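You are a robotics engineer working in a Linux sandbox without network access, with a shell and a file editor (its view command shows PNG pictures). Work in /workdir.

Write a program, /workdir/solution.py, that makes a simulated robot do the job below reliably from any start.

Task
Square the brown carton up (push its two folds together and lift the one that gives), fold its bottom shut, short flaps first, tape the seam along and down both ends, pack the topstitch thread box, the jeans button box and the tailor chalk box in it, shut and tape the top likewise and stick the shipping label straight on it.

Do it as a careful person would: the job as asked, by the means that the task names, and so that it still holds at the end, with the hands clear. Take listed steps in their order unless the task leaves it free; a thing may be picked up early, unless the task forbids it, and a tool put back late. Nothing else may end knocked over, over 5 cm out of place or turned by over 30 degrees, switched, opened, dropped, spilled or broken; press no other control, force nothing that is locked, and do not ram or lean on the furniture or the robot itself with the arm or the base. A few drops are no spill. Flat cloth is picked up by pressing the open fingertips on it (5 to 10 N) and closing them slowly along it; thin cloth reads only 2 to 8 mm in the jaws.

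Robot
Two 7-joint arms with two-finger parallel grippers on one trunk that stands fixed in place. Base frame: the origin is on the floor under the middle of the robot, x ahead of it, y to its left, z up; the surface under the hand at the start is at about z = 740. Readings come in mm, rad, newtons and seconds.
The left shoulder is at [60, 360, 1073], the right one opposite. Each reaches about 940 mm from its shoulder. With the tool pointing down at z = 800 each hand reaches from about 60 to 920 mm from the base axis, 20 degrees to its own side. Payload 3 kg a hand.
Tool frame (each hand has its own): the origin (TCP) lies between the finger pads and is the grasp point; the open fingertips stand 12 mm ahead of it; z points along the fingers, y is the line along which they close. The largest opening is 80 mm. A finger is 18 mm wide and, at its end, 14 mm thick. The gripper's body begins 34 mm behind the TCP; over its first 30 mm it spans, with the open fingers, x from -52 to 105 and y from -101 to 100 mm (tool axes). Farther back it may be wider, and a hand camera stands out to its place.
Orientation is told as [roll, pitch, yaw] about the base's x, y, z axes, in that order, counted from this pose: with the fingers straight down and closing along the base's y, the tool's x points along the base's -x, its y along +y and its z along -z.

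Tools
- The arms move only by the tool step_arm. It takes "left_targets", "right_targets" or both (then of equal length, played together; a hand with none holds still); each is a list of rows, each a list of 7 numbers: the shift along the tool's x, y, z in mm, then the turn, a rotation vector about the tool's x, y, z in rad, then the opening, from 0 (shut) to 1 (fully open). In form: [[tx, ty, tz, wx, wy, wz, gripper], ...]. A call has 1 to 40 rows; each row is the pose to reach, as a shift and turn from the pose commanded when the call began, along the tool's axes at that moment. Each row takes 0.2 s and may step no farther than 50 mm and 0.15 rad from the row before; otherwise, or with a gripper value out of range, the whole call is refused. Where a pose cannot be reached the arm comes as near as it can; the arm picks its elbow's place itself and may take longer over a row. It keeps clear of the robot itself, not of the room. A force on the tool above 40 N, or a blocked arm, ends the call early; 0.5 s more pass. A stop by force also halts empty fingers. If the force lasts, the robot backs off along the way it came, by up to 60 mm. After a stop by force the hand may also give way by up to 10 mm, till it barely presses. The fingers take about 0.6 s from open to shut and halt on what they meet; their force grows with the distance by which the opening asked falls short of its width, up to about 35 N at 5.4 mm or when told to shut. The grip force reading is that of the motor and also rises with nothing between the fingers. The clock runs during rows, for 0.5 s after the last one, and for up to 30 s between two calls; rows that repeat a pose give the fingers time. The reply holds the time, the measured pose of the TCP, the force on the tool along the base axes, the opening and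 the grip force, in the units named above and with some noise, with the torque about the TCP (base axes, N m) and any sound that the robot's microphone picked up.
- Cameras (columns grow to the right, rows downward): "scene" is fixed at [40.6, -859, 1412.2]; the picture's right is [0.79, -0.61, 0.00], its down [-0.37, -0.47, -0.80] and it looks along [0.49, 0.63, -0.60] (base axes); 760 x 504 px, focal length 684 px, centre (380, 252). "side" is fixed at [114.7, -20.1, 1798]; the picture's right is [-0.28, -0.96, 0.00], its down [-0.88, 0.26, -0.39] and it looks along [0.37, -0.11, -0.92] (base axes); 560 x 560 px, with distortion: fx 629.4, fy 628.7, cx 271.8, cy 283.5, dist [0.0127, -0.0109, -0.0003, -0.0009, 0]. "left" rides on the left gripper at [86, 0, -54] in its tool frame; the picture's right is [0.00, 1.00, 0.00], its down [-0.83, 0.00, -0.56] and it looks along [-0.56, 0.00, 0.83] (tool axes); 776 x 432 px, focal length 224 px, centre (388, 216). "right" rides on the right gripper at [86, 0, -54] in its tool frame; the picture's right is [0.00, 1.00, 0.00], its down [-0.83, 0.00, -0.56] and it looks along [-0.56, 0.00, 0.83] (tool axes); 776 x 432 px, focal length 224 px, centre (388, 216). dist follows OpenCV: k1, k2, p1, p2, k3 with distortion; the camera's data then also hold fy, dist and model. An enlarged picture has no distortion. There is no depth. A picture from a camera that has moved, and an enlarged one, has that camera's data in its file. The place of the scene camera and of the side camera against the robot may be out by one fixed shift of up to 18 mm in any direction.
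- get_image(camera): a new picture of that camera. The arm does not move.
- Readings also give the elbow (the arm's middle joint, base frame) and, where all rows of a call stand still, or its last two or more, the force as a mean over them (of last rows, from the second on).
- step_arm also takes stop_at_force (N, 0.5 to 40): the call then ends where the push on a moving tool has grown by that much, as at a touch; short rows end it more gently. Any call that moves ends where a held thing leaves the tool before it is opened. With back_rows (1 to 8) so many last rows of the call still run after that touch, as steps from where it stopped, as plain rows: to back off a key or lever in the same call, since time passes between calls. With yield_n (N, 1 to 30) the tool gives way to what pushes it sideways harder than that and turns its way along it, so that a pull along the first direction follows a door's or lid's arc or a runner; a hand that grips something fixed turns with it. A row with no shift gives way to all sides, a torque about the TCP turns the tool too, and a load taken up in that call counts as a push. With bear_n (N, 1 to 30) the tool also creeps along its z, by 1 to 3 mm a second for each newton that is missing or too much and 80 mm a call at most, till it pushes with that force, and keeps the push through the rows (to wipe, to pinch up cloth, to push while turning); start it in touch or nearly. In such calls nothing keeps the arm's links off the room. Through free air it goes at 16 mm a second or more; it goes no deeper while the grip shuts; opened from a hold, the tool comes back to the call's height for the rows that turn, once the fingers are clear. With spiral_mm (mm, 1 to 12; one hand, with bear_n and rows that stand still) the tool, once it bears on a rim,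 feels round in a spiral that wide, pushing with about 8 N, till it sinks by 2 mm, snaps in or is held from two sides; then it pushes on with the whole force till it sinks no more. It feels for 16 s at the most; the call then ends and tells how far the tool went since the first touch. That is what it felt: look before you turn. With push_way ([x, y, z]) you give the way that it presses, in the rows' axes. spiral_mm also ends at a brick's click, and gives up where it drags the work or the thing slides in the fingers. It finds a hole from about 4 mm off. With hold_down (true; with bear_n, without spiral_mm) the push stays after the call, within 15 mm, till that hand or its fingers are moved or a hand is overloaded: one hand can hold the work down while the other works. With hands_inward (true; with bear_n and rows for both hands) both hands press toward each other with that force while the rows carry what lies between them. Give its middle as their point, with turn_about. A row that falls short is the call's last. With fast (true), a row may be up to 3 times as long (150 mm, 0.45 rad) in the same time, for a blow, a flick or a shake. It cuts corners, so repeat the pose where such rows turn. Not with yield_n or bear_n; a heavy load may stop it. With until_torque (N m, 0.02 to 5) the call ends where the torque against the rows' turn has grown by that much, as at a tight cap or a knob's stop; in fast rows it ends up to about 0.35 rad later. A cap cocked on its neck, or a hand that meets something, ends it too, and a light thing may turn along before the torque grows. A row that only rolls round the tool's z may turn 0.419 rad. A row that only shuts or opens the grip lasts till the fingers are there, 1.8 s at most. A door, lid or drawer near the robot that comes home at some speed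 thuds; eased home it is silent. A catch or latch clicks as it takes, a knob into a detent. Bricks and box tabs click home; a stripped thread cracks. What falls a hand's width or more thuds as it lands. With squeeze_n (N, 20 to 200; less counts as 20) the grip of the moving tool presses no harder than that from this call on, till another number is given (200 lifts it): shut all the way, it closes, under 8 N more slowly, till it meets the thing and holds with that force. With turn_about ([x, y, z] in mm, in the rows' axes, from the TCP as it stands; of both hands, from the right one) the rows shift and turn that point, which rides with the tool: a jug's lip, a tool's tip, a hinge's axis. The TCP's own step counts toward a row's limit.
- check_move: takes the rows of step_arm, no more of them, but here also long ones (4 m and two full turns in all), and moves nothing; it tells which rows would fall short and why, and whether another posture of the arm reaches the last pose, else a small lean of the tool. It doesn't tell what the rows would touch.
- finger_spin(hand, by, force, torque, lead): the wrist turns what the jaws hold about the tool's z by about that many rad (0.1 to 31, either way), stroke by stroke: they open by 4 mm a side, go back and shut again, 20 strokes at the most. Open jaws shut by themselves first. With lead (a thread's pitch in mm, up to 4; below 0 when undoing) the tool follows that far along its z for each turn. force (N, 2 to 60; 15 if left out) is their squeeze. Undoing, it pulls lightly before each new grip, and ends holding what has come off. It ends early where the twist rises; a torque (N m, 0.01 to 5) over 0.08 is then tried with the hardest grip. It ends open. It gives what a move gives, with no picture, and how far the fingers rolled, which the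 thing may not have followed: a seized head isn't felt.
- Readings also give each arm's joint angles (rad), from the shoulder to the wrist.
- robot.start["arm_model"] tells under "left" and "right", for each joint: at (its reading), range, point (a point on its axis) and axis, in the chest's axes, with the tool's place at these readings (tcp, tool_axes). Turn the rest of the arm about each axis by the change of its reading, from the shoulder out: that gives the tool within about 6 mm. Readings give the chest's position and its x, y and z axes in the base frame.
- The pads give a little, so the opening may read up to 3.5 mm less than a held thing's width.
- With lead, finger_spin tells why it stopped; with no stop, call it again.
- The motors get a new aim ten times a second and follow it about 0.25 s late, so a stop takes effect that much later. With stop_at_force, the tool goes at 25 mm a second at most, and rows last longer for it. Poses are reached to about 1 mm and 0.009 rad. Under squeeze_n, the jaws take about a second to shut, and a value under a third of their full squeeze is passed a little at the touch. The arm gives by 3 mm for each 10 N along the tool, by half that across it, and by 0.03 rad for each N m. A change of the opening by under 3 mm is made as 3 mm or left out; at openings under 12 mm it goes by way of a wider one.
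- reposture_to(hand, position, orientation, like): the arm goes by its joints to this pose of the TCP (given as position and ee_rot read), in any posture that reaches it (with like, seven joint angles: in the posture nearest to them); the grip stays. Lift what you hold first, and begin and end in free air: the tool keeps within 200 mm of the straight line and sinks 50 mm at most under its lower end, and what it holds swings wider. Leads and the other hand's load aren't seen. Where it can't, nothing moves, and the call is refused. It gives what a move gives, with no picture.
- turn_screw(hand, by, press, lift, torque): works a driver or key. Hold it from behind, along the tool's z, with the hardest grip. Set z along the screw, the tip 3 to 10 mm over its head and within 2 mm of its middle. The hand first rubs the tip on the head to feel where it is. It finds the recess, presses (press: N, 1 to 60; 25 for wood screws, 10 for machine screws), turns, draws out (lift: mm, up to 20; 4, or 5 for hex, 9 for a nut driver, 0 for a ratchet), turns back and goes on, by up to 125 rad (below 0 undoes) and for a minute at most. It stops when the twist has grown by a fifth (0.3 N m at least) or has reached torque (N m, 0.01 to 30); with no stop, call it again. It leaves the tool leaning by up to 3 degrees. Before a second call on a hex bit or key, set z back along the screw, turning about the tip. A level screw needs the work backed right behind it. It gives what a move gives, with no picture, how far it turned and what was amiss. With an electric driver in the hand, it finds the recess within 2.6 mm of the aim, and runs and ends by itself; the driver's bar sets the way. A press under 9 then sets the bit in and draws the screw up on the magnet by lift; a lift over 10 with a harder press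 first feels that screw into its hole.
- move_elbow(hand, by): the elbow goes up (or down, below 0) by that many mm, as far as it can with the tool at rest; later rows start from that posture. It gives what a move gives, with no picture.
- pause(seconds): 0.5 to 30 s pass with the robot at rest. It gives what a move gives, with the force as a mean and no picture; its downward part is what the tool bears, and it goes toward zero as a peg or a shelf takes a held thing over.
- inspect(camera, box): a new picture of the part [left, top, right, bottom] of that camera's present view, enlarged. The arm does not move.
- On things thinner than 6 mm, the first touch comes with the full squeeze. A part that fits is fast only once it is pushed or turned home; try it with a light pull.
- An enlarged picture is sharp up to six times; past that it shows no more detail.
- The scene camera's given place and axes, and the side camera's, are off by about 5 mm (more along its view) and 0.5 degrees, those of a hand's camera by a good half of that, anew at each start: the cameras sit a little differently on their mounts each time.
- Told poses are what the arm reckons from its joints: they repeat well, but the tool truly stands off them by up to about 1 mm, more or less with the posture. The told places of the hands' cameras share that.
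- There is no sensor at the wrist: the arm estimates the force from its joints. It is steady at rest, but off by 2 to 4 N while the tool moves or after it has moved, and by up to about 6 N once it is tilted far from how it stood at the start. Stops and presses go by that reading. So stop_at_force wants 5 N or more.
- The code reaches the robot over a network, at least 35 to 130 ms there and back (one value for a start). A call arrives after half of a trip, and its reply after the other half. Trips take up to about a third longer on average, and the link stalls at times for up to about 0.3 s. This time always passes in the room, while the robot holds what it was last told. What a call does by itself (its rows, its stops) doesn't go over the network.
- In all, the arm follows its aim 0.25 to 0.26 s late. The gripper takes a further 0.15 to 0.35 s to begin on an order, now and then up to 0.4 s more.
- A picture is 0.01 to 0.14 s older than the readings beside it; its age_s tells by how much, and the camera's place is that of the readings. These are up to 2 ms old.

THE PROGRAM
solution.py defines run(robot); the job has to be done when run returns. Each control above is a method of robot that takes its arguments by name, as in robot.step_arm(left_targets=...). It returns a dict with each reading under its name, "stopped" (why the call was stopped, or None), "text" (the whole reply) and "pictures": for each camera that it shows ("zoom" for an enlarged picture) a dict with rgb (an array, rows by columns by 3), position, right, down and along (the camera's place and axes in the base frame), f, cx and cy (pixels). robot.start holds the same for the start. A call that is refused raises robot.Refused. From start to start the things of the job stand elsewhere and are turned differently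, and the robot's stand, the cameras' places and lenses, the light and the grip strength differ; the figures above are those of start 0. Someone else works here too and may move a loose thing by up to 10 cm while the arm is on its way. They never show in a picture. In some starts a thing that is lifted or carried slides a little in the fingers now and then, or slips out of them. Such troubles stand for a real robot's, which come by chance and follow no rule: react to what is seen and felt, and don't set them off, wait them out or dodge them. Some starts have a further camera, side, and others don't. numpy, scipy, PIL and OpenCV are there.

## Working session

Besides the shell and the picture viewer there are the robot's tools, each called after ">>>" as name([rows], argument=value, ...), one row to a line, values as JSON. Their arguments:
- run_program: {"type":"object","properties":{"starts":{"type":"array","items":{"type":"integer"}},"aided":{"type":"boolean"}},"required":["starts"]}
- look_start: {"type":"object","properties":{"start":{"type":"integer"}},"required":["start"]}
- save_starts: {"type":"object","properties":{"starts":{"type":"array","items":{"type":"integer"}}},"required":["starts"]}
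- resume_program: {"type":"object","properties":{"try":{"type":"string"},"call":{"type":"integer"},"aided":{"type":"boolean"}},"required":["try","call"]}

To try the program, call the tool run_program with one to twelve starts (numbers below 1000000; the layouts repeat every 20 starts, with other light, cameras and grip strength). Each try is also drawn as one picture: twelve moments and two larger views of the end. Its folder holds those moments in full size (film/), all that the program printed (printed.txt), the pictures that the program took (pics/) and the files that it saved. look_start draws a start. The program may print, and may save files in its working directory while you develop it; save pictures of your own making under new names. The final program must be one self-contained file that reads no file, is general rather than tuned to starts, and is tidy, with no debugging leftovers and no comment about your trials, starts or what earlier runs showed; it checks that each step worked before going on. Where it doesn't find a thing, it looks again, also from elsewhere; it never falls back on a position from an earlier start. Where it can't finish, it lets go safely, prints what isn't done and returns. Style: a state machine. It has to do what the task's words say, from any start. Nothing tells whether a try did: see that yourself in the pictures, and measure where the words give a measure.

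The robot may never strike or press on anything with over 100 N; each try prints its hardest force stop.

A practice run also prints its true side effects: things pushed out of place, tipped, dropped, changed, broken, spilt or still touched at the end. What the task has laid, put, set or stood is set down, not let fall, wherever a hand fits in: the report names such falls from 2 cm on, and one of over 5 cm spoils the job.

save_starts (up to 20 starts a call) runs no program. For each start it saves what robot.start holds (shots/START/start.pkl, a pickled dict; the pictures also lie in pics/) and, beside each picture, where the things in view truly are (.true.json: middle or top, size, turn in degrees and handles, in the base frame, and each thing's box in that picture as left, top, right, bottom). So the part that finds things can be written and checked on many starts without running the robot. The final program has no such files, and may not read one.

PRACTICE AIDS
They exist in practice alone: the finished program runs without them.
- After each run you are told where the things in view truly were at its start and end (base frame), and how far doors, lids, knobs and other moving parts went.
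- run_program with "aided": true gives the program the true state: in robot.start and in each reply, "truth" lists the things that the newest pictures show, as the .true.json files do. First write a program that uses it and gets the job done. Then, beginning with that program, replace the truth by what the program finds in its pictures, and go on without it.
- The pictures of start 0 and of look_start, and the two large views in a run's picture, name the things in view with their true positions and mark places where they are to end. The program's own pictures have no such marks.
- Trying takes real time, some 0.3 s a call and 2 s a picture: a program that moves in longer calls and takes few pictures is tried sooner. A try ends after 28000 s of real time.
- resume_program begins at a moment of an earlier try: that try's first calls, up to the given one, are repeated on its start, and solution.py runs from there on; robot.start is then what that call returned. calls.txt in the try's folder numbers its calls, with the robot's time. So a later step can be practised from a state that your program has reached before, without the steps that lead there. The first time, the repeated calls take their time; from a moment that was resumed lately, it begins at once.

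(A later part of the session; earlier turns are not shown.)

```bash
cd /workdir; sed -n '420,520p' src/b_vision.py; cat src/c_arms.py
```

```text
    def orange(where):
        return -np.diff(np.log(view.sample(view.project(place.world(where))))) @ (1, 0.25)

    card = [np.median(orange(points * (1, 0, 1) + across * Y)) for across in (-45, 45)]
    return np.mean(orange(points) > max(card) + 0.085)


def refine(view, model, score, place, least):
    if score < least:
        return None
    found = fit([view], model, place, (10, 10, 6))
    return found if found.score > 0.4 else None


def best_of(fits):
    return max(filter(None, fits), key=lambda found: found.score, default=None)


def find_good(view, name, xs, ys, h=0):
    (length, width, height), colour = GOODS[name]
    plan = Plan(view, xs, ys, h + height, 2)
    shade = np.clip((plan.chroma - (0.1, 0.15)) @ unit(np.subtract(colour, (0.1, 0.15))) / 0.45, 0, 1)
    hue = np.exp(-0.5 * (norm(unit(plan.chroma + 1e-6) - unit(colour)) / 0.3) ** 2)
    layers = [(plan.white(), outline(length - 19, width - 19)), (shade * hue, outline(length - 5, width - 5))]
    return refine(view, good_model(name), *plan.match(layers, range(0, 180, 5)), 0.4)


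def find_label(view, xs, ys):
    plan = Plan(view, xs, ys, FEEDER_HEIGHT, 2.5)
    length, width = LABEL_SIZE
    bright = plan.above_surroundings(plan.log[..., 1], 30, 0.3)
    rim = np.vstack([patch(-20, 75, -52, -45), patch(-20, 75, 45, 52), patch(64, 75, -45, 45)])
    layers = [(plan.white() * bright, outline(length - 9, width - 9)), (1 - bright, rim),
              (plan.like((-0.05, -0.1), 0.2), rim)]
    return refine(view, label_model, *plan.match(layers, range(-90, 91, 5)), 0.45)


def find_stuck_label(view, place):
    """The label on the top of the carton that stands at this place."""
    plan = Plan(view, *around(place, 170), UPRIGHT.top, 2)
    length, width = LABEL_SIZE
    layers = [(plan.white(), outline(length - 8, width - 8)), (1 - plan.white(), outline(length + 10, width + 10))]
    top = Shape(loop(rectangle(-length / 2, length / 2, -width / 2, width / 2, UPRIGHT.top + 1)), [])
    return refine(view, lambda: top, *plan.match(layers, place.yaw + span(-45, 45, 3)), 0.45)


def find_gun(view, xs, ys):
    """The tape gun. The fit's extras tell whether it lies overturned."""
    plan = Plan(view, xs, ys, 50, 3)
    red = np.clip((plan.chroma @ (1, -0.6) - 0.35) / 0.3, 0, 1)
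    orange = np.clip((plan.chroma @ (0.5, 1) - 0.55) / 0.3, 0, 1) * (1 - red)
    upright = [(red, circle(36, 9.5, 28)), (orange, circle(36, 9.5, 46)), (red, patch(-135, -35, -19, -12))]
    overturned = [(red, circle(35, -9, 28)[16:21]), (orange, circle(35, -9, 44)[15:22]), (red, patch(-135, -55, 14, 22)),
                  (1 - red - orange, patch(-25, 60, -15, 22))]
    for layers, model, hub in ((upright, gun_model, vec(36, 9.5)), (overturned, overturned_gun_model, vec(35, -9))):
        score, place = plan.match(layers, range(0, 360, 4))
        found = best_of(refine(view, model, score, place.moved(*hub, turn).moved(*-hub), 0.45) for turn in (-10, -5, 0, 5, 10))
        if found:
            return found._replace(extras=layers is overturned)
    return None


def find_flat(view, xs, ys):
    plan = Plan(view, xs, ys, 10, 3)
    card = plan.above_surroundings(plan.chroma.sum(-1) + 0.25 * plan.log[..., 1], 9, 0.03)
    layers = [(card, outline(354, 240)), (1 - card, outline(380, 264))]
    score, place = plan.match(layers, range(0, 180, 2))
    return best_of(refine(view, flat_model, score, place.moved(turn=turn).moved(-75), 0.55) for turn in (0, 180))


def find_leaflet(view, xs, ys):
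    """The middle of the foot of the instruction card that stands at the back of the table, or None."""
    plan = Plan(view, xs, ys, 5, 4)
    white = plan.white() * plan.above_surroundings(plan.log[..., 1], 40, 0.2)
    ends = np.vstack([patch(2, 8, -245, -225), patch(2, 8, 225, 245)])
    layers = [(white, patch(4, 9, -205, 205)), (1 - white, patch(-14, -6, -205, 205)), (1 - white, ends)]
    score, place = plan.match(layers, range(-24, 25, 2))
    return place if score > 0.5 else None


def straight_edges(views, xs, ys, axis):
    """Steps along this axis, and how strongly all views show an edge there, right across a part of the table's plane."""
    plans = [Plan(view, xs, ys, 0, 3) for view in views]
    steps = [np.where(plan.valid, norm(np.gradient(cv2.GaussianBlur(plan.log, (0, 0), 1), axis=axis)), 0) for plan in plans]
    return (plans[0].xs, plans[0].ys)[axis], np.percentile(np.min(steps, 0), 35, axis=1 - axis)


def find_table(views):
    """The near right corner of the table, or None. Edges on the floor lie elsewhere in each view and so drop out."""
    ys, strength = straight_edges(views, (460, 660), (-1050, -560), 1)
    if strength.max() < 0.06:
        return None
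    right = ys[strength.argmax()] + 8.0
    xs, strength = straight_edges(views, (180, 520), (right + 15, right + 290), 0)
    edges = np.flatnonzero(strength > max(0.042, 0.2 * strength.max()))
    if len(edges) == 0:
        return None
    return Place(float(xs[max(edges[edges > edges[-1] - 7], key=strength.__getitem__)]), right, 0)


# ---------------------------------------------------------------- arms and cameras

Pose = namedtuple("Pose", "p R opening", defaults=(None, None, None))   # what is None stays as it is
HIGH = TABLE_Z + 340                                                    # a tool up here passes over everything


def at(place, pose):
    """A pose, taken from the frame of a place into the base frame."""
    p, R, opening = pose
    return Pose(None if p is None else place.world(p), None if R is None else place.axes @ R, opening)


def placed(ways, place):
    """Waypoints, each {hand: pose}, taken from the frame of a place into the base frame."""
    return [{hand: at(place, pose) for hand, pose in way.items()} for way in ways]


def only(hand, *poses):
    return [{hand: pose} for pose in poses]


def shifted(pose, shift):
    return pose._replace(p=pose.p + shift)


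def heading(hand, p):
    """The direction from a hand's shoulder to a point."""
    return np.degrees(np.arctan2(p[1] - 360 * SIDE[hand], p[0] - 60))


def upright_posture(hand, pose):
    """Joint angles, in rad, with the elbow up and the wrist unwound, for a tool that points about down."""
    way = heading(hand, pose.p)
    roll = wrap(np.degrees(np.arctan2(-pose.R[0, 1], pose.R[1, 1])) - way, 360, -43 * SIDE[hand])
    return [np.radians(-SIDE[hand] * way), 0.1, 0, 2.1, 0, 1.0, np.radians(SIDE[hand] * roll)]


def look_pose(target, azimuth, elevation, distance):
    """The tool's pose from which its camera has the target in the middle of the part that the fingers leave free."""
    R = rot(Z, azimuth) @ rot(Y, elevation - 70) @ down(0)
    way = rot(Z, azimuth) @ vec(cos(elevation), 0, -sin(elevation))
    return Pose(target - distance * way - R @ vec(86, 0, -54), R, 80)


class Arms:
    """Moves the tools through waypoints in the base frame and keeps track of the commanded poses."""

    def __init__(self, robot):
        self.robot, self.reply, self.heard, self.moves = robot, robot.start, "", 0
        self.aim = {hand: Pose(*self.pose(hand)[:2], self.width(hand)) for hand in HANDS}

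    def call(self, control, **arguments):
        try:
            reply = getattr(self.robot, control)(**arguments)
        except self.robot.Refused as refusal:
            raise Refusal(f"{control} was refused: {refusal}") from None
        if "left_position" in reply:
            self.reply = reply
        self.moves += control in ("step_arm", "reposture_to")
        self.heard += " ".join(line for line in reply["text"].splitlines() if "heard" in line)
        return reply

    def pose(self, hand):
        R = Rotation.from_euler("xyz", self.reply[hand + "_ee_rot"]).as_matrix() @ down(0)
        return Pose(np.array(self.reply[hand + "_position"]), R)

    def width(self, hand):
        return self.reply[hand + "_grip_width"]

    def force(self, hand):
        return np.array(self.reply[hand + "_ft_force"])

    def sync(self, *hands):
        for hand in hands:
            self.aim[hand] = Pose(*self.pose(hand)[:2], self.aim[hand].opening)

    def pause(self, seconds=0.6):
        self.call("pause", seconds=seconds)

    def steps(self, ways, speed, spin):
        """The waypoints, split into steps of one row each."""
        now = {hand: self.aim[hand] for hand in HANDS if any(hand in way for way in ways)}
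        for way in ways:
            goal = {hand: Pose(*(old if new is None else new for old, new in zip(now[hand], way.get(hand, Pose()))))
                    for hand in now}
            shifts = {hand: goal[hand].p - now[hand].p for hand in now}
            turns = {hand: rotvec(now[hand].R.T @ goal[hand].R) for hand in now}
            seconds = max(max(norm(shifts[hand]) / speed, np.degrees(norm(turns[hand])) / spin) for hand in now)
            count = max(1, int(np.ceil(seconds / 0.2 - 1e-6)))
            for part in np.arange(1, count + 1) / count:
                yield {hand: Pose(now[hand].p + part * shifts[hand],
                                  now[hand].R @ Rotation.from_rotvec(part * turns[hand]).as_matrix(),
                                  goal[hand].opening) for hand in now}
            now = goal

    def row(self, hand, pose):
        p, R, _ = self.aim[hand]
        return [float(v) for v in (*(R.T @ (pose.p - p)), *rotvec(R.T @ pose.R), np.clip(pose.opening / 80, 0, 1))]

    def move(self, ways, speed=200, spin=35, **options):
        """Runs through the waypoints at mm and degrees a second. Tells whether a touch that was asked for ended it."""
        steps = list(self.steps(ways, speed, spin))
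        while steps:
            rows = {hand: [self.row(hand, step[hand]) for step in steps[:40]] for hand in steps[0]}
            wide = [i for each in rows.values() for i, row in enumerate(each) if norm(row[3:6]) > 2.6]
            count = min(wide + [len(steps), 40])
            reply = self.call("step_arm", **{hand + "_targets": rows[hand][:count] for hand in rows}, **options)
            self.aim.update(steps[count - 1])
            steps = steps[count:]
            if reply["stopped"] and "as much as was asked" in reply["text"]:
                self.sync(*rows)
                return True
            if reply["stopped"] or "out of reach" in reply["text"]:
                self.sync(*HANDS)
                if "left the tool" in reply["text"]:
                    raise Setback("what the hand held slipped out")
                raise Setback("the arm was stopped" if reply["stopped"] else "a pose was out of reach")
            if "bear_n" in options:
                self.sync(*rows)
        return False

    def go(self, hand, *poses, **options):
        return self.move(only(hand, *poses), **options)

    def by(self, hand, shift, **options):
        return self.go(hand, shifted(self.aim[hand], shift), **options)

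    def grip(self, hand, opening, **options):
        """Sets the fingers and gives the width at which they end."""
        self.go(hand, Pose(opening=opening), Pose(), **options)
        self.pause()
        return self.width(hand)

    def rise(self, *hands):
        low = {hand: Pose(vec(*self.aim[hand].p[:2], HIGH)) for hand in hands if self.aim[hand].p[2] < HIGH - 10}
        if low:
            self.move([low])

    def travel(self, hand, pose, posture=None):
        """Goes up, and then by the joints to a pose in free air, with the arm in a known posture."""
        self.rise(hand)
        if pose.opening is not None and pose.opening != self.aim[hand].opening:
            self.go(hand, Pose(opening=pose.opening))
        try:
            self.reposture(hand, pose, posture)
        except Refusal:
            self.reposture(hand, Pose(vec(480, 300 * SIDE[hand] - 100, HIGH + 40), down(0)))
            self.reposture(hand, pose, posture)

    def reposture(self, hand, pose, posture=None):
        reply = self.call("reposture_to", hand=hand, position=pose.p.tolist(),
                          orientation=Rotation.from_matrix(pose.R @ down(0)).as_euler("xyz").tolist(),
                          like=[float(q) for q in posture or upright_posture(hand, pose)])
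        self.sync(hand)
        if reply["stopped"] or norm(self.aim[hand].p - pose.p) > 15:
            self.sync(*HANDS)
            raise Setback("the arm did not get there")


class Cameras:
    """The two hand cameras."""

    def __init__(self, arms):
        self.arms = arms
        self.mounts = {hand: np.zeros(6) for hand in HANDS}
        self.first = {hand: (arms.robot.start["pictures"][hand], arms.pose(hand)) for hand in HANDS}

    def view(self, hand, points=None):
        """A new picture; enlarged, if points are given, to the part that holds them."""
        if points is None:
            picture = self.arms.call("get_image", camera=hand)["pictures"][hand]
        else:
            picture = self.arms.call("inspect", camera=hand, box=self.box(hand, points))["pictures"]["zoom"]
        return View(picture, self.mounts[hand], self.arms.width(hand))

    def box(self, hand, points):
        (picture, then), now = self.first[hand], self.arms.pose(hand)
        pixels = View(picture, self.mounts[hand]).project((points - now.p) @ now.R @ then.R.T + then.p)
        size = np.array(picture["rgb"].shape[1::-1])
        low = np.clip(pixels.min(0), 0, size - 60)
        return [int(v) for v in (*low, *np.clip(pixels.max(0), low + 60, size))]
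```

```bash
cd /workdir; cat src/d_paths.py
```

```text
# ---------------------------------------------------------------- paths, each in the frame of its thing
# The flat or lying carton: x across the folds, from the middle of the lower long wall; y toward the top flaps.
# The standing carton: x along the seam, from its middle.

ACROSS, ALONG = -90, 18                 # the seam's yaw for the short flaps; for the long flaps and the tape
CREASE_TIME = 4                         # seconds for which a crease is held bent, so that it sets
ROLLER, HANDLE_END = vec(139, -49, 29), vec(-151, -15.5, 29)    # in the frame of the tape gun
# The hand leans so that the end of the handle lies under the camera, which keeps the gun from sagging in the jaws.
GUN_GRIP = Pose(vec(-38, -15.5, 29), down(0) @ rot(Y, -17))
GUN_NOSE, GUN_SWING = 152, 281          # the nose's x; from there to the grip for turning the gun over


def flat_press(across):
    """Both hands on the flat carton, to each side of its middle on a line at this yaw."""
    return {hand: Pose(vec(75, 0, 24) + 95 * SIDE[hand] * (rot(Z, across) @ X),
                       down(across + 90 + 90 * SIDE[hand]) @ rot(Y, -10), 40) for hand in HANDS}


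def fold_stop(angle):
    """The left fingers as a stop at the left fold. The hand leans out of the way as the wall rises."""
    lean = np.interp(angle, (35, 70), (0, 30))
    R = rot(Y, -lean)
    return Pose(vec(-112, 0, 5 + 0.3 * lean) + R @ vec(-9, 0, 9), R @ down(0), 64)


def fold_arc(angle):
    """Where the right fold is, when the short walls stand at this angle."""
    return vec(110 + 150 * cos(angle), 0, 150 * sin(angle))


def fold_pusher(angle):
    """The right fingers at the right fold. They meet a flat carton high up, where a push has a lever to open it."""
    return Pose(fold_arc(angle) + vec(9, 0, np.interp(angle, (6, 25), (14, 9))), down(180), 64)


def lift_fold(touch, start, angles):
    """From a touch on the right fold at the start angle, squeezes the folds together and carries that fold up."""
    squeezes = np.interp(angles, (2, 2.8, 5.5, 7, 12, 25, 45), (0, 2, 17, 17, 14, 8, 4))
    return [{"left": fold_stop(angle),
             "right": Pose(touch + fold_pusher(angle).p - fold_pusher(start).p - squeeze * X)}
            for angle, squeeze in zip(angles, squeezes)]


def bend_over(corner, start, angles):
    """The right fingers on the upper corner, which is here at the start angle."""
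    return only("right", *(Pose(corner + fold_arc(angle) - fold_arc(start)) for angle in angles))


def tube_pinch(angle, slant):
    """The left fingers about the upper long flap at the bottom end of the lying carton."""
    return Pose(vec(WIDTH * cos(angle) - 30, -119, WIDTH * sin(angle) + 1), frame(rot(Z, -slant) @ Y, Z), 40)


def on_flap(hinge, out, angle, reach, tips, inner=False):
    """The TCP's place at which the fingertips, given from the TCP, lie on a flap that is folded inward by the angle."""
    along = Z * cos(angle) - out * sin(angle)
    normal = (Z * sin(angle) + out * cos(angle)) * (-1 if inner else 1)
    return hinge + along * (reach - np.mean(tips @ along)) + normal * (2 - min(tips @ normal))


def short_flap_way(stance, angle, up=0, back=0):
    """Both hands, each with its inner finger on a short flap."""
    way = {}
    for hand in HANDS:
        out = -SIDE[hand] * X
        R = rot(Y, -SIDE[hand] * np.interp(angle, (110, 160), (30, 8))) @ down(90)
        tips = np.array([R @ vec(0, -SIDE[hand] * y, 12) for y in (40, 54)])
        reach = np.interp(angle, (0, 90, 135), (55, 48, 36))
        p = on_flap(out * 112 + Z * (stance.middle + SHORT_HINGE), out, angle, reach, tips)
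        way[hand] = Pose(p + up * Z + back * out, R, 80)
    return way


def long_flap_way(stance, angle, up=0, back=0, inner=False):
    """Both hands, each with both fingers on the outer or the inner face of a long flap."""
    way = {}
    for hand in HANDS:
        out = SIDE[hand] * Y
        R = rot(X, -SIDE[hand] * (25 if inner else 32)) @ down(-90 * SIDE[hand])
        tips = np.array([R @ vec(x, 0, 12) for x in (-9, 9)])
        reach = 58 if inner else np.interp(angle, (0, 90), (55, 48))
        p = on_flap(out * WIDTH / 2 + Z * (stance.middle + LONG_HINGE), out, angle, reach, tips, inner)
        way[hand] = Pose(p + up * Z + back * out, R, 80)
    return way


def gun_raised(side, angle):
    """The right fingers on the end of the gun's handle, which is raised about the nose. `side` is 1 if overturned."""
    return Pose(vec(GUN_NOSE - GUN_SWING * cos(angle), 17 * side, GUN_SWING * sin(angle)),
                rot(Y, (5 - angle) / 2) @ down(90 - 90 * side))


def gun_frame(stance, x, h, lean, y=0):
    """The gun with its roller at x and at h over the top. The handle leans toward the near end by `lean`."""
    R = rot(Y, -lean) @ np.column_stack([-Z, X, -Y])
    return Pose(vec(x, y, stance.top + h) - R @ ROLLER, R)


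def gun_way(stance, stop):
    p, R, _ = gun_frame(stance, *stop)
    return {"right": Pose(p + R @ GUN_GRIP.p, R @ GUN_GRIP.R)}


# The roller's x, its height over the top and the gun's lean, from the far wall to the cut at the near wall.
TAPE_APPROACH = ((-30, 50, 0, -190), (115, 50, 10, -60), (134, 25, 10), (134, -46, 10))
TAPE_FAR_END = ((120, -46, 10), (116, -6, 10))
TAPE_FAR_CORNER = ((123, 6, 10), (123, 17, 10), (116, 19, 8), (107, 17, 5), (104, 11.5, 3), (60, 11.5, -10))
TAPE_TOP = ((0, 11.5, 0), (-40, 11.5, 10), (-90, 11.5, 20), (-110, 10.5, 20))
TAPE_NEAR_CORNER = ((-125, 12, 35), (-134, 6, 48), (-134, -12, 48))
TAPE_NEAR_END = ((-123, -12, 48), (-122, -44, 48))
TAPE_CUT = ((-124, -42, 36), (-165, -45, 30))
TAPE_POSTURE = (-0.1, 0.5, -0.5, 1.7, 0.9, 2.2, 0.6)    # the elbow out, which turns the shoulder away from the handle


def flap_press(stance, h):
    """The left fingers on both long flaps, near the end that is taped last."""
    return Pose(vec(-70, 0, stance.top + 12 + h), down(0), 64 if h > 0 else 48)


def edge_hold(stance, h, out=0):
    """The left fingers on the left edge of the top, clear of the gun."""
    R = rot(X, -35) @ down(-90)
    return Pose(vec(10, 66 + out, stance.top + 5 + h) - 12 * R[:, 2], R, 56)


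def clamp_way(middle, yaw, roll, half):
    """Both hands with their fingertips `half` to each side of a point, rolled with the carton about its cross axis."""
    way = {}
    for hand in HANDS:
        out = SIDE[hand] * (rot(Z, yaw) @ Y)
        R = rot(out, SIDE[hand] * roll) @ frame(-out, np.cross(out, Z)) @ rot(Y, 12 * cos(roll))
        way[hand] = Pose(middle + out * (half + 9 * abs(R[:, 0] @ out)) - 12 * R[:, 2], R, 80)
    return way


CLAMP = 73.25
CLAMP_POSTURES = {"left": (1.0, 0.5, -0.1, 2.1, 2.66, 0.8, -2.85), "right": (-0.2, 0.46, 0, 2.2, 0.8, 1.3, -2.7)}
Quarter = namedtuple("Quarter", "start end yaws roll")
QUARTERS = (Quarter(vec(-50, 0, 149), vec(19, -29, 163), (0, -15), 0),
            Quarter(vec(-61, -7.5, 163), vec(36, -41, 113), (-15, -23), 90))


def quarter_turn(quarter):
    """Lifts the clamped carton a little and rolls it forward onto its next side."""
    ways = []
    for part in np.linspace(0, 1, 7):
        middle = quarter.start + part * (quarter.end - quarter.start)
        middle[2] = 14 + quarter.start[2] * cos(90 * part) + quarter.end[2] * sin(90 * part)
        ways.append(clamp_way(middle, np.interp(part, (0, 1), quarter.yaws), quarter.roll + 90 * part, CLAMP))
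    return ways


def good_grip(name, offset=0, turn=0):
    """The left fingers about the top of a box, across its width, with the camera tipped up."""
    _, width, height = GOODS[name].size
    return Pose(vec(offset, 0, height + 1), down(turn) @ rot(Y, 15), width + 12)


def label_hold(pitch):
    """Tool axes with the fingers pointing forward and down, one over the other."""
    return frame(vec(cos(pitch), 0, -sin(pitch)), Z) @ rot(Y, 15)


LABEL_POSTURE = (0.03, 0.54, 0.72, 2.31, -1.76, 1.1, 0.69)
LABEL_MIDDLE = vec(25, 34, UPRIGHT.top)
LABEL_LAYING = [Pose(LABEL_MIDDLE + (x, 0, h), label_hold(46)) for x, h in ((-1, 140), (-1, 93), (-19, 72), (-34, 48), (-39, 30))]
LABEL_RETREAT = [Pose(LABEL_MIDDLE + (x, 0, h), label_hold(46)) for x, h in ((-54, 34), (-74, 45))]


# ---------------------------------------------------------------- room on the table

Block = namedtuple("Block", "place length width height slope", defaults=(0,))


def blocks_of(name, place):
    """The room that a thing takes."""
    if name in GOODS:
        return [Block(place, *GOODS[name].size)]
    if name == "label":
        return [Block(place.moved(22), 120, 120, FEEDER_HEIGHT + 2), Block(place, *LABEL_SIZE, FEEDER_HEIGHT + 2)]
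    if name == "gun":
        return [Block(place.moved(-86, -15), 130, 24, 46), Block(place.moved(30, 10), 116, 108, 60),
                Block(place.moved(110, -32, -35), 100, 36, 57)]
    return [Block(place.moved(150), 300, 430, 270, 60)] if name == "leaflet" else []


def clearance(points, blocks):
    """About how far the nearest of the points is from the blocks."""
    least = 100.0
    for block in blocks:
        x, y, h = block.place.local(points).T
        gaps = np.maximum(np.maximum(abs(x) - block.length / 2, abs(y) - block.width / 2), h - block.height)
        if block.slope:
            gaps = np.maximum(gaps, h * cos(block.slope) - (x + block.length / 2) * sin(block.slope))
        least = min(least, gaps.min())
    return least


def hand_points(pose):
    """Points on the fingers, body, camera and wrist of a hand."""
    half = (80 if pose.opening is None else pose.opening) / 2
    fingers = grid((-9, 9), (half, half + 14), (12, -5)), grid((-9, 9), [half + 26], [-25])
    parts = [*fingers, *(finger * (1, -1, 1) for finger in fingers), grid((-18, 18), span(-101, 101, 26), (-34, -110)),
             grid([-52], (-17, 17), (-47, -83)), grid((50, 78, 96, 113), (-18, 18), (-44, -88))]
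    for x, y, radius, z in ((0, 0, 46, -115), (0, 0, 48, -180), (0, 0, 50, -245), (-44, 44, 26, -132)):
        parts.append(np.insert(circle(x, y, radius, 8), 2, z, 1))
    return np.vstack(parts) @ pose.R.T + pose.p


def swept(ways):
    return np.vstack([hand_points(pose) for way in ways for pose in way.values()])


def footprint(x0, x1, y0, y1):
    return grid(span(x0, x1, 25), span(y0, y1, 25), [0])


FLAT_FOOTPRINT = footprint(-112, 262, -128, 128)


def squaring_room():
    ways = [{"left": fold_stop(a), "right": fold_pusher(a)} for a in (2, 12, 55, 84)]
    ways += only("left", shifted(fold_stop(2), -14 * X), shifted(fold_stop(84), vec(-25, 0, 30)))
    leaning_wall = np.vstack([grid([-110 - h], span(-128, 128, 32), [h]) for h in (35, 55, 75, 106)])
    return np.vstack([swept(ways + only("right", shifted(fold_pusher(2), 9 * X))), FLAT_FOOTPRINT, leaning_wall])


def taping_room(stance):
    stops = (*TAPE_APPROACH, TAPE_NEAR_CORNER[1], TAPE_CUT[-1])
    outline_of_gun = np.vstack([np.insert(circle(34, 10.5, 56, 12), 2, 29, 1), HANDLE_END])
    points = [swept([gun_way(stance, stop) for stop in stops])]
    points += [outline_of_gun @ R.T + p for p, R, _ in (gun_frame(stance, *stop) for stop in stops)]
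    points += [np.insert(circle(0, 0, radius, 36), 2, 0, 1) for radius in (100, 140)]
    if stance == BOTTOM_UP:
        ways = [clamp_way(q.start, q.yaws[0], q.roll, 100) for q in QUARTERS] + quarter_turn(QUARTERS[0])[1:4]
        ways += [clamp_way(q.end, q.yaws[1], q.roll + 90, 100) for q in QUARTERS]
        points += [swept(ways), footprint(-130, 100, -130, 40)]
    return np.vstack(points)


def wrist_room(pose):
    """How far a wrist is from the axis of the right shoulder."""
    return norm((pose.p - 210 * pose.R[:, 2])[:2] - (60, -360))


def reach_left(hand, pose):
    """By how much an arm could stretch farther than it does at this pose."""
    way = (pose.p - 210 * pose.R[:, 2] - (60, 360 * SIDE[hand], 1073)) @ pose.R
    return 719 - np.hypot(norm(way[:2]) - 88, way[2])


def suits_arms(place, stance):
    """Whether the arms reach a carton here, the left wrist can turn it over or label it, and the gun passes the shoulder."""
    ways = placed([gun_way(stance, stop) for stop in TAPE_APPROACH] + only("left", flap_press(stance, 110)), place)
    gun = gun_frame(stance, *TAPE_NEAR_CORNER[1])
    if stance == BOTTOM_UP:
        clamp = placed([clamp_way(QUARTERS[0].start, 0, 0, CLAMP)], place)[0]["left"]
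        wrist_is_free = heading("left", clamp.p - 210 * clamp.R[:, 2]) > place.yaw - 72
    else:
        wrist_is_free = wrist_room(at(place, LABEL_RETREAT[-1])) > 212
    return (min(reach_left(hand, pose) for way in ways for hand, pose in way.items()) > 18 and wrist_is_free
            and wrist_room(placed([gun_way(stance, TAPE_NEAR_CORNER[1])], place)[0]["right"]) > 275
            and norm(place.world(gun.p + gun.R @ HANDLE_END)[:2] - (90, -325)) > 98)


def roomiest(places, points, blocks, cost):
    """The place with enough room about the points, or the most, at the least cost; and the room there."""
    rooms = [min(clearance(place.world(points), blocks), 22) for place in places]
    best = int(np.argmax([room - cost(place) for room, place in zip(rooms, places)]))
    return places[best], rooms[best]
```

```bash
cd /workdir; sed -n '1,390p' src/e_job.py
```

```text
# ---------------------------------------------------------------- the job

Load = namedtuple("Load", "name place width")       # a thing in a hand, where it came from, and the grip's width
FINDERS = {"gun": find_gun, "label": find_label, "flat": find_flat,
           **{name: lambda view, xs, ys, name=name: find_good(view, name, xs, ys) for name in GOODS}}
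# Where the cameras look from: the hand, the point on the table from its near right corner, and the azimuth.
STATIONS = (("left", (250, 920), 0), ("right", (250, 330), 0), ("left", (260, 830), -110), ("right", (230, 600), 100),
            ("left", (330, 700), -30), ("right", (330, 450), 45))


def corners(xs, ys, hs=(0, 80)):
    return grid(xs, ys, np.add(hs, TABLE_Z))


class Job:
    """A state machine. Each state looks, does one step and names the next state; most come back to check their work."""

    def __init__(self, robot):
        self.arms = Arms(robot)
        self.cameras = Cameras(self.arms)
        self.table = self.gun_home = self.gun_park = self.squaring_place = self.work_place = None
        self.things = {}                # the last known places of what lies on the table
        self.held = {}                  # for a hand: its load
        self.stance, self.tape_laid, self.packed = BOTTOM_UP, False, []
        self.carton_place = self.last_look = self.views = None

    def run(self):
        state, visits = "survey", {}
        while state != "done":
            key = (state, self.stance, len(self.packed))
            visits[key] = visits.get(key, 0) + 1
            if visits[key] > 7:
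                print(f"Not done: the step '{state}' kept failing, and the steps after it are left out.")
                state = "return_gun" if self.gun_home and state != "return_gun" else "done"
                continue
            try:
                state = getattr(self, state)()
            except Setback as reason:
                print(f"{state}: {reason}")
                self.let_go()
        self.let_go()

    def let_go(self):
        """Puts down what the hands hold and takes them clear."""
        for step in (self.take_stock, self.back_off, self.put_down, lambda: self.arms.rise(*HANDS)):
            try:
                step()
            except Setback as reason:
                print(f"letting go: {reason}")

    def take_stock(self):
        """Forgets what has slipped out. A carton in the hand is set down, and any other load is lifted clear."""
        self.arms.sync(*HANDS)
        self.arms.pause()
        for hand, load in list(self.held.items()):
            p = self.arms.aim[hand].p
            if self.arms.width(hand) < load.width / 2:
                del self.held[hand]
                if load.name in self.things:
                    self.things[load.name] = Place(*p[:2], load.place.yaw)
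            elif load.name == "carton":
                del self.held[hand]
                self.arms.by(hand, Z * (TABLE_Z + 150 - p[2]), speed=25, stop_at_force=6)
            elif load.name == "gun":
                self.arms.by(hand, 100 * Z)
            else:
                self.arms.rise(hand)

    def back_off(self):
        for hand in HANDS:
            p, R, opening = self.arms.aim[hand]
            if p[2] < HIGH - 30 and hand not in self.held:
                self.arms.grip(hand, max(opening, min(80, self.arms.width(hand) + 14)))
                self.arms.go(hand, Pose(p - 50 * R[:, 2] + 15 * Z), speed=60)

    def put_down(self):
        for hand, load in list(self.held.items()):
            if load.name == "gun":
                self.put_gun(load.place)
            elif load.name in GOODS:
                self.set_good(load.name, load.place, 0)

    def take(self, hand, name, place, low, high, squeeze=200):
        """Shuts the fingers on a thing that is between `low` and `high` wide."""
        width = self.arms.grip(hand, 0, squeeze_n=squeeze)
        if not low < width < high:
            raise Setback(f"the fingers missed the {name}")
        self.held[hand] = Load(name, place, width)

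    def release(self, hand, opening):
        self.arms.grip(hand, opening)
        del self.held[hand]

    # ------------------------------------------------------------ looking

    def blocks(self, *left_out):
        return [block for name, place in self.things.items() if name not in left_out for block in blocks_of(name, place)]

    def view_from(self, hand, point, azimuth):
        """Goes to a station. Gives its view and the part of the table that this covers."""
        target = self.table.moved(*point)
        self.arms.travel(hand, look_pose(target.world((0, 0, 0)), azimuth, 72, 460))
        xs, ys = around(target, 330)
        xs = (self.table.x - 60, xs[1])
        ys = (max(ys[0], self.table.y - 30), min(ys[1], self.table.y + TABLE_WIDTH + 30))
        return self.cameras.view(hand, corners(xs, ys, [0])), xs, ys

    def stand_aside(self, hand):
        self.arms.travel(hand, look_pose(vec(480, 420 * SIDE[hand] - 130, TABLE_Z), 0, 72, 460))

    def search(self, name):
        """Looks for a thing all over the table."""
        for hand in HANDS:
            self.stand_aside(hand)
        for hand, point, azimuth in STATIONS:
            found = FINDERS[name](*self.view_from(hand, point, azimuth))
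            self.stand_aside(hand)
            if found:
                self.things[name] = found.place
                return found.place
        raise Setback(f"the {name} is nowhere to be seen")

    def close_look(self, name, hand, hover):
        """Brings a hand over a thing, to the pose that `hover` gives for its place, till it is seen there. Gives its fit."""
        for _ in range(4):
            place = self.things[name]
            self.arms.travel(hand, hover(place))
            xs, ys = around(place, 200)
            found = FINDERS[name](self.cameras.view(hand), xs, ys)
            self.things[name] = found.place.facing(place.yaw, 180 if name in GOODS else 360) if found else self.search(name)
            if found and self.things[name].near(place, 15, 8):
                return found._replace(place=self.things[name])
        raise Setback(f"the {name} does not stay where it was seen")

    def both_views(self, middle, radius, height):
        """Pairs of views of a thing on the table from its near left and its near right, each from other places."""
        for azimuth, elevation, margin in ((60, 55, 0), (35, 65, 90), (75, 70, 90)):
            points = corners(*around(middle, radius + margin), (0, height))
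            for hand in HANDS:
                target = middle.world((0, 0, height / 2))
                self.arms.travel(hand, look_pose(target, -azimuth * SIDE[hand], elevation, 500 - height / 4))
            self.views = [self.cameras.view(hand, points) for hand in HANDS]
            yield self.views

    def remembered(self, look):
        """The result of a look, which is taken anew only if an arm has moved since."""
        if self.last_look is None or self.last_look[:2] != (look, self.arms.moves):
            result = look()
            self.last_look = (look, self.arms.moves, result)
        return self.last_look[2]

    def see_lying(self):
        for _ in range(2):
            for views in self.both_views(self.things["flat"].moved(50), 230, 130):
                if lying := find_lying(views, self.things["flat"]):
                    self.things["flat"] = lying.place
                    return lying
            self.search("flat")
        raise Setback("the lying carton cannot be made out")

    def see_carton(self):
        for views in self.both_views(self.carton_place, 170, self.stance.top + FLAP):
            carton = self.tape_laid and find_sealed(views, self.carton_place, self.stance)
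            if carton := carton or find_carton(views, self.carton_place, self.stance):
                self.carton_place = carton.place
                return carton
        raise Setback("the standing carton cannot be made out")

    def tape_is_whole(self, place):
        """Whether the tape covers the seam and runs down both ends. The cameras have just looked at the carton."""
        seam = max(tape_share(view, place, seam_points(self.stance)) for view in self.views)
        near = tape_share(self.views[1], place, tail_points(self.stance, -1))
        self.stand_aside("left")
        tail = place.world(tail_points(self.stance, 1))
        self.arms.travel("right", look_pose(tail.mean(0), place.yaw + 130, 55, 380 - self.stance.top / 2))
        view = self.cameras.view("right", tail.mean(0) + grid(*[(-70, 70)] * 3))
        far = tape_share(view, place, tail_points(self.stance, 1))
        self.note("tape", seam * 100, near * 100, far * 100)
        return seam > 0.92 and min(near, far) > 0.75

    # ------------------------------------------------------------ states: getting ready

    def survey(self):
        self.stand_aside("left")
        views = []
        for x, y, elevation in ((400, -400, 76), (430, -560, 84), (420, -640, 74), (440, -460, 86)):
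            if self.table is None:
                self.arms.travel("right", look_pose(vec(x, y, TABLE_Z), 0, elevation, 480))
                views.append(self.cameras.view("right"))
                self.table = find_table(views[-2:]) if len(views) > 1 else None
        if self.table is None:
            raise Setback("the edges of the table are not to be seen")
        sightings = []
        for count, (hand, point, azimuth) in enumerate(STATIONS):
            if count >= 4 and {name for _, name, _ in sightings} == set(FINDERS):
                break
            if count >= 2:
                self.stand_aside(HANDS[hand == "left"])
            view, xs, ys = self.view_from(hand, point, azimuth)
            sightings += [(hand, name, found) for name, find in FINDERS.items() if (found := find(view, xs, ys))]
            if "leaflet" not in self.things and hand == "right":
                leaflet = find_leaflet(self.cameras.view(hand), (self.table.x + 280, self.table.x + 640),
                                       (self.table.y + 50, self.table.y + TABLE_WIDTH - 50))
                self.things.update({"leaflet": leaflet} if leaflet else {})
        best = {name: found.place for _, name, found in sorted(sightings, key=lambda s: s[2].score * s[2].matches[0].share)}
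        if set(best) != set(FINDERS):
            raise Setback(f"not found: {', '.join(set(FINDERS) - set(best))}")
        sightings = [(hand, name, found) for hand, name, found in sightings if found.place.distance(best[name]) < 20]
        pads = {hand: find_pads(picture, pose.p, pose.R) for hand, (picture, pose) in self.cameras.first.items()}
        self.cameras.mounts, places = calibrate(sightings, pads)
        self.things.update(places)
        return "park_gun"

    def park_gun(self):
        """The gun lies too near the carton for the right hand to work; it waits at the end of the table."""
        places = [Place(self.table.x + x, max(self.table.y + y, -790), 5) for x, y in grid(span(180, 330, 15), (105, 125))]
        outline_of_gun = np.vstack([footprint(-155, 155, -65, 65), hand_points(GUN_GRIP)])
        self.gun_park, _ = roomiest(places, outline_of_gun, self.blocks("gun"),
                                    lambda place: 0.05 * place.distance(Place(500, -800, 0)))
        self.take_gun()
        self.put_gun(self.gun_park)
        return "place_flat"

    def see_gun(self):
        return self.close_look("gun", "right", lambda place: at(place, Pose(vec(-48, 0, 170), down(0), 80)))

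    def grip_gun(self, place, grip, squeeze):
        self.arms.go("right", at(place, shifted(grip, 50 * Z)._replace(opening=44)))
        if self.arms.go("right", at(place, grip), stop_at_force=10):
            raise Setback("the fingers came down on something")
        self.take("right", "gun", place, 18, 26, squeeze)

    def take_gun(self):
        """Lifts the gun a little. One that lies overturned is turned up first."""
        for _ in range(3):
            found = self.remembered(self.see_gun)
            if not found.extras:
                self.grip_gun(found.place, GUN_GRIP, 200)
                self.gun_home = self.gun_home or found.place
                self.arms.by("right", 45 * Z, speed=100)
                return
            self.turn_gun_up(found.place)
        raise Setback("the gun stays overturned")

    def turn_gun_up(self, place):
        """Raises the gun by the end of its handle till it hangs, and lays it down on its other side."""
        goal = Place(max(self.table.x + 170, 470), max(self.table.y + 170, -620), -35)
        self.grip_gun(place, gun_raised(1, 4), 20)
        try:
            hanging = [at(place, gun_raised(1, angle)) for angle in span(4, 66, 9)]
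            self.arms.go("right", *hanging, speed=100, spin=20)
            start, end = shifted(hanging[-1], 50 * Z), at(goal, shifted(gun_raised(-1, 76), 35 * Z))
            yaws = np.linspace(wrap(place.yaw), goal.yaw + 180, 5)
            self.arms.go("right", *(Pose(start.p + part * (end.p - start.p), rot(Z, yaw) @ rot(Y, 66 * part - 30) @ down(0))
                                    for part, yaw in zip(np.linspace(0, 1, 5), yaws)), speed=100, spin=30)
            self.arms.by("right", -65 * Z, speed=25, stop_at_force=6)
            angle = np.degrees(np.arcsin(min(0.96, (self.arms.aim["right"].p[2] - TABLE_Z) / GUN_SWING)))
            self.arms.go("right", *(at(goal, gun_raised(-1, each)) for each in span(angle - 6, 7, 8)), speed=80, spin=20)
        finally:
            del self.held["right"]
        self.arms.grip("right", 44)
        self.things["gun"] = goal

    def put_gun(self, place):
        height = self.arms.aim["right"].p[2] - TABLE_Z - GUN_GRIP.p[2]
        self.arms.go("right", *(at(place, shifted(GUN_GRIP, h * Z)) for h in (height, 15)), speed=150, spin=23)
        self.arms.go("right", at(place, shifted(GUN_GRIP, -5 * Z)), speed=25, stop_at_force=6)
        self.release("right", 44)
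        self.things["gun"] = place
        self.arms.rise("right")

    # ------------------------------------------------------------ states: setting the carton up

    def fit_for_squaring(self, place):
        on_table = place.world(grid((-110, 260), [-50], [0]))[:, 0].min() > self.table.x + 25
        pinch = at(place, tube_pinch(90, 35))
        return on_table and wrist_room(pinch) > 230 and 400 < place.x < 630 and place.y < -95 and abs(place.yaw + 90) < 21

    def place_flat(self):
        flat, room = self.remembered(self.see_lying).place, squaring_room()
        self.squaring_place = flat
        if self.fit_for_squaring(flat) and clearance(flat.world(room), self.blocks()) > 9:
            return "square_up"
        places = list(filter(self.fit_for_squaring,
                             map(Place._make, grid(span(420, 610, 10), span(-300, -110, 10), span(-105, -75, 5)))))

        def cost(place):
            return 0.05 * place.distance(Place(485, -190, 0)) + 0.15 * abs(place.yaw + 90) + 0.01 * place.distance(flat)

        goal, gap = roomiest(places, room, self.blocks(), cost)
        if gap < 14:
            goal, _ = roomiest(places, room, self.blocks(*GOODS), cost)
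            self.clear_goods(goal.world(room))
        if flat.near(goal, 6, 2):
            return "square_up"
        self.drag_flat(flat, goal.facing(flat.yaw, 360))
        return "place_flat"

    def drag_flat(self, start, goal):
        """Presses on the flat carton with both hands and slides it, by way of a place where it has room to turn."""
        start, goal = start.moved(75), goal.moved(75)
        points = np.vstack([FLAT_FOOTPRINT, swept([flat_press(180)])]) - 75 * X

        def merit(via):
            route = [a.toward(b, part) for a, b in ((start, via), (via, goal)) for part in (0.25, 0.5, 0.75, 1)]
            gap = min(clearance(place.world(points), self.blocks()) for place in route)
            return min(gap, 15) - 0.05 * (via.distance(start) + via.distance(goal)) - 0.01 * via.distance(middle)

        middle = start.toward(goal, 0.5)
        vias = [Place(middle.x + x, middle.y + y, middle.yaw) for x, y in grid(span(-100, 100, 20), span(-100, 100, 20))]
        route = [start, max((via for via in vias if via.x > self.table.x + 60), key=merit), goal]
        for places in ([route] if abs(goal.yaw - start.yaw) < 55 else [route[:2], route[1:]]):
            press = flat_press(90 - (places[0].yaw + places[-1].yaw) / 2)

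            def both(place, up):
                return placed([{hand: shifted(pose, up * Z) for hand, pose in press.items()}], place.moved(-75))

            self.arms.move(both(places[0], 150) + both(places[0], 9))
            self.arms.move(both(places[0], 9) * 9, bear_n=8)
            depth = np.mean([self.arms.aim[hand].p[2] for hand in HANDS]) - TABLE_Z - 24
            self.note("pressed", depth, self.arms.force("left"), self.arms.force("right"))
            ways = [way for a, b in zip(places, places[1:]) for part in (0.25, 0.5, 0.75, 1)
                    for way in both(a.toward(b, part), depth)]
            self.arms.move(ways, speed=50, spin=14, bear_n=8)
            self.arms.move(both(places[-1], 150))
            self.things["flat"] = places[-1].moved(-75)

    def square_up(self):
        place, angle, _ = self.remembered(self.see_lying)
        if angle > 85:
            return "stand_up"
        if angle < 10 and not place.near(self.squaring_place, 8, 3):
            return "place_flat"
        stop, pusher, out = fold_stop(angle), fold_pusher(angle), vec(cos(angle), 0, sin(angle))
        ways = [{"left": shifted(stop, vec(-5 - back * (9 + angle), 0, up)), "right": shifted(pusher, 11 * out + up * Z)}
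                for back, up in ((1, 150), (0.3, 25), (0, 0))]
        self.arms.move(placed(ways[:2], place))
        self.arms.sync(*HANDS)
        if self.arms.move(placed(ways[2:], place), stop_at_force=10):
            raise Setback("the fingers came down on something")
        self.arms.move(placed(only("left", stop), place), speed=25)
        if angle > 10:
            self.arms.move(placed(only("right", pusher), place), speed=15)
        elif not self.arms.move(placed(only("right", shifted(pusher, -16 * X)), place), speed=10, stop_at_force=6):
            raise Setback("the folds were not felt")
        touch = place.local(self.arms.aim["right"].p)
        rising = [a for a in (2.8, 5.5, 7, 12, 18, 25, 35) if a > angle]
        self.arms.move(placed(lift_fold(touch, angle, rising), place), speed=18)
        self.note("35", self.arms.force("left"), self.arms.force("right"))
        if self.arms.force("right") @ place.axes[:, 0] > 24:
            self.arms.move(placed(lift_fold(touch, angle, rising[::-1] + [angle]), place), speed=25)
            raise Setback("the fold did not give")
        rising = [a for a in span(42, 84, 7) if a > angle] or [84]
        self.arms.move(placed(lift_fold(touch, angle, rising), place), speed=22, spin=14)
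        self.note("84", self.arms.force("left"), self.arms.force("right"))
        self.arms.by("left", place.axes @ vec(-25, 0, 30), speed=25)
        self.arms.by("left", place.axes @ vec(-130, 0, 230))
        # The creases spring back by half, so the walls are pressed as far past square as they will go.
        corner = place.local(self.arms.aim["right"].p)
        self.arms.move(placed(bend_over(corner, 87, span(90, 125, 5)), place), speed=28)
        self.arms.move(placed(bend_over(corner, 87, span(130, 148, 6)), place), speed=18, stop_at_force=22)
        self.arms.pause(CREASE_TIME)
        self.note("bent", self.arms.force("right"), self.flaps())
        self.arms.move(placed(bend_over(place.local(self.arms.aim["right"].p), 135, span(130, 95, 7)), place), speed=35)
        self.arms.by("right", 30 * Z, speed=30)
        return "square_up"

    def choose_work_place(self):
        """Where the standing carton has room for being turned, taped and, bottom up, turned over."""
        places = [place for place in map(Place._make, grid(span(400, 610, 10), span(-340, -180, 10), span(ALONG, 45, 4.5)))
                  if place.x > self.table.x + 95 and suits_arms(place, self.stance)]
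        if self.stance == UPRIGHT:
            gun_and_hand = self.gun_home.world(np.vstack([footprint(-155, 155, -65, 65), hand_points(GUN_GRIP)]))
            places = [place for place in places
                      if clearance(gun_and_hand, [Block(place, LENGTH + 5, WIDTH + 5, UPRIGHT.top)]) > 20] or places
        self.work_place, _ = roomiest(places, taping_room(self.stance), self.blocks(),
                                      lambda place: 0.08 * place.distance(Place(490, -272, 0)) + 0.3 * (place.yaw - ALONG))

    def stand_up(self):
        """Takes the open carton by a bottom flap and stands it on its top flaps."""
        self.choose_work_place()
        place, angle, _ = self.remembered(self.see_lying)
        if angle <= 85:
            return "square_up"
        pinches = [at(place, tube_pinch(angle, slant)) for slant in (15, 25, 35)]
        pinch = next((pose for pose in pinches if wrist_room(pose) > 240), pinches[-1])
        self.stand_aside("right")
        self.arms.go("left", shifted(pinch, 140 * Z - 50 * pinch.R[:, 2]), shifted(pinch, -45 * pinch.R[:, 2]))
```

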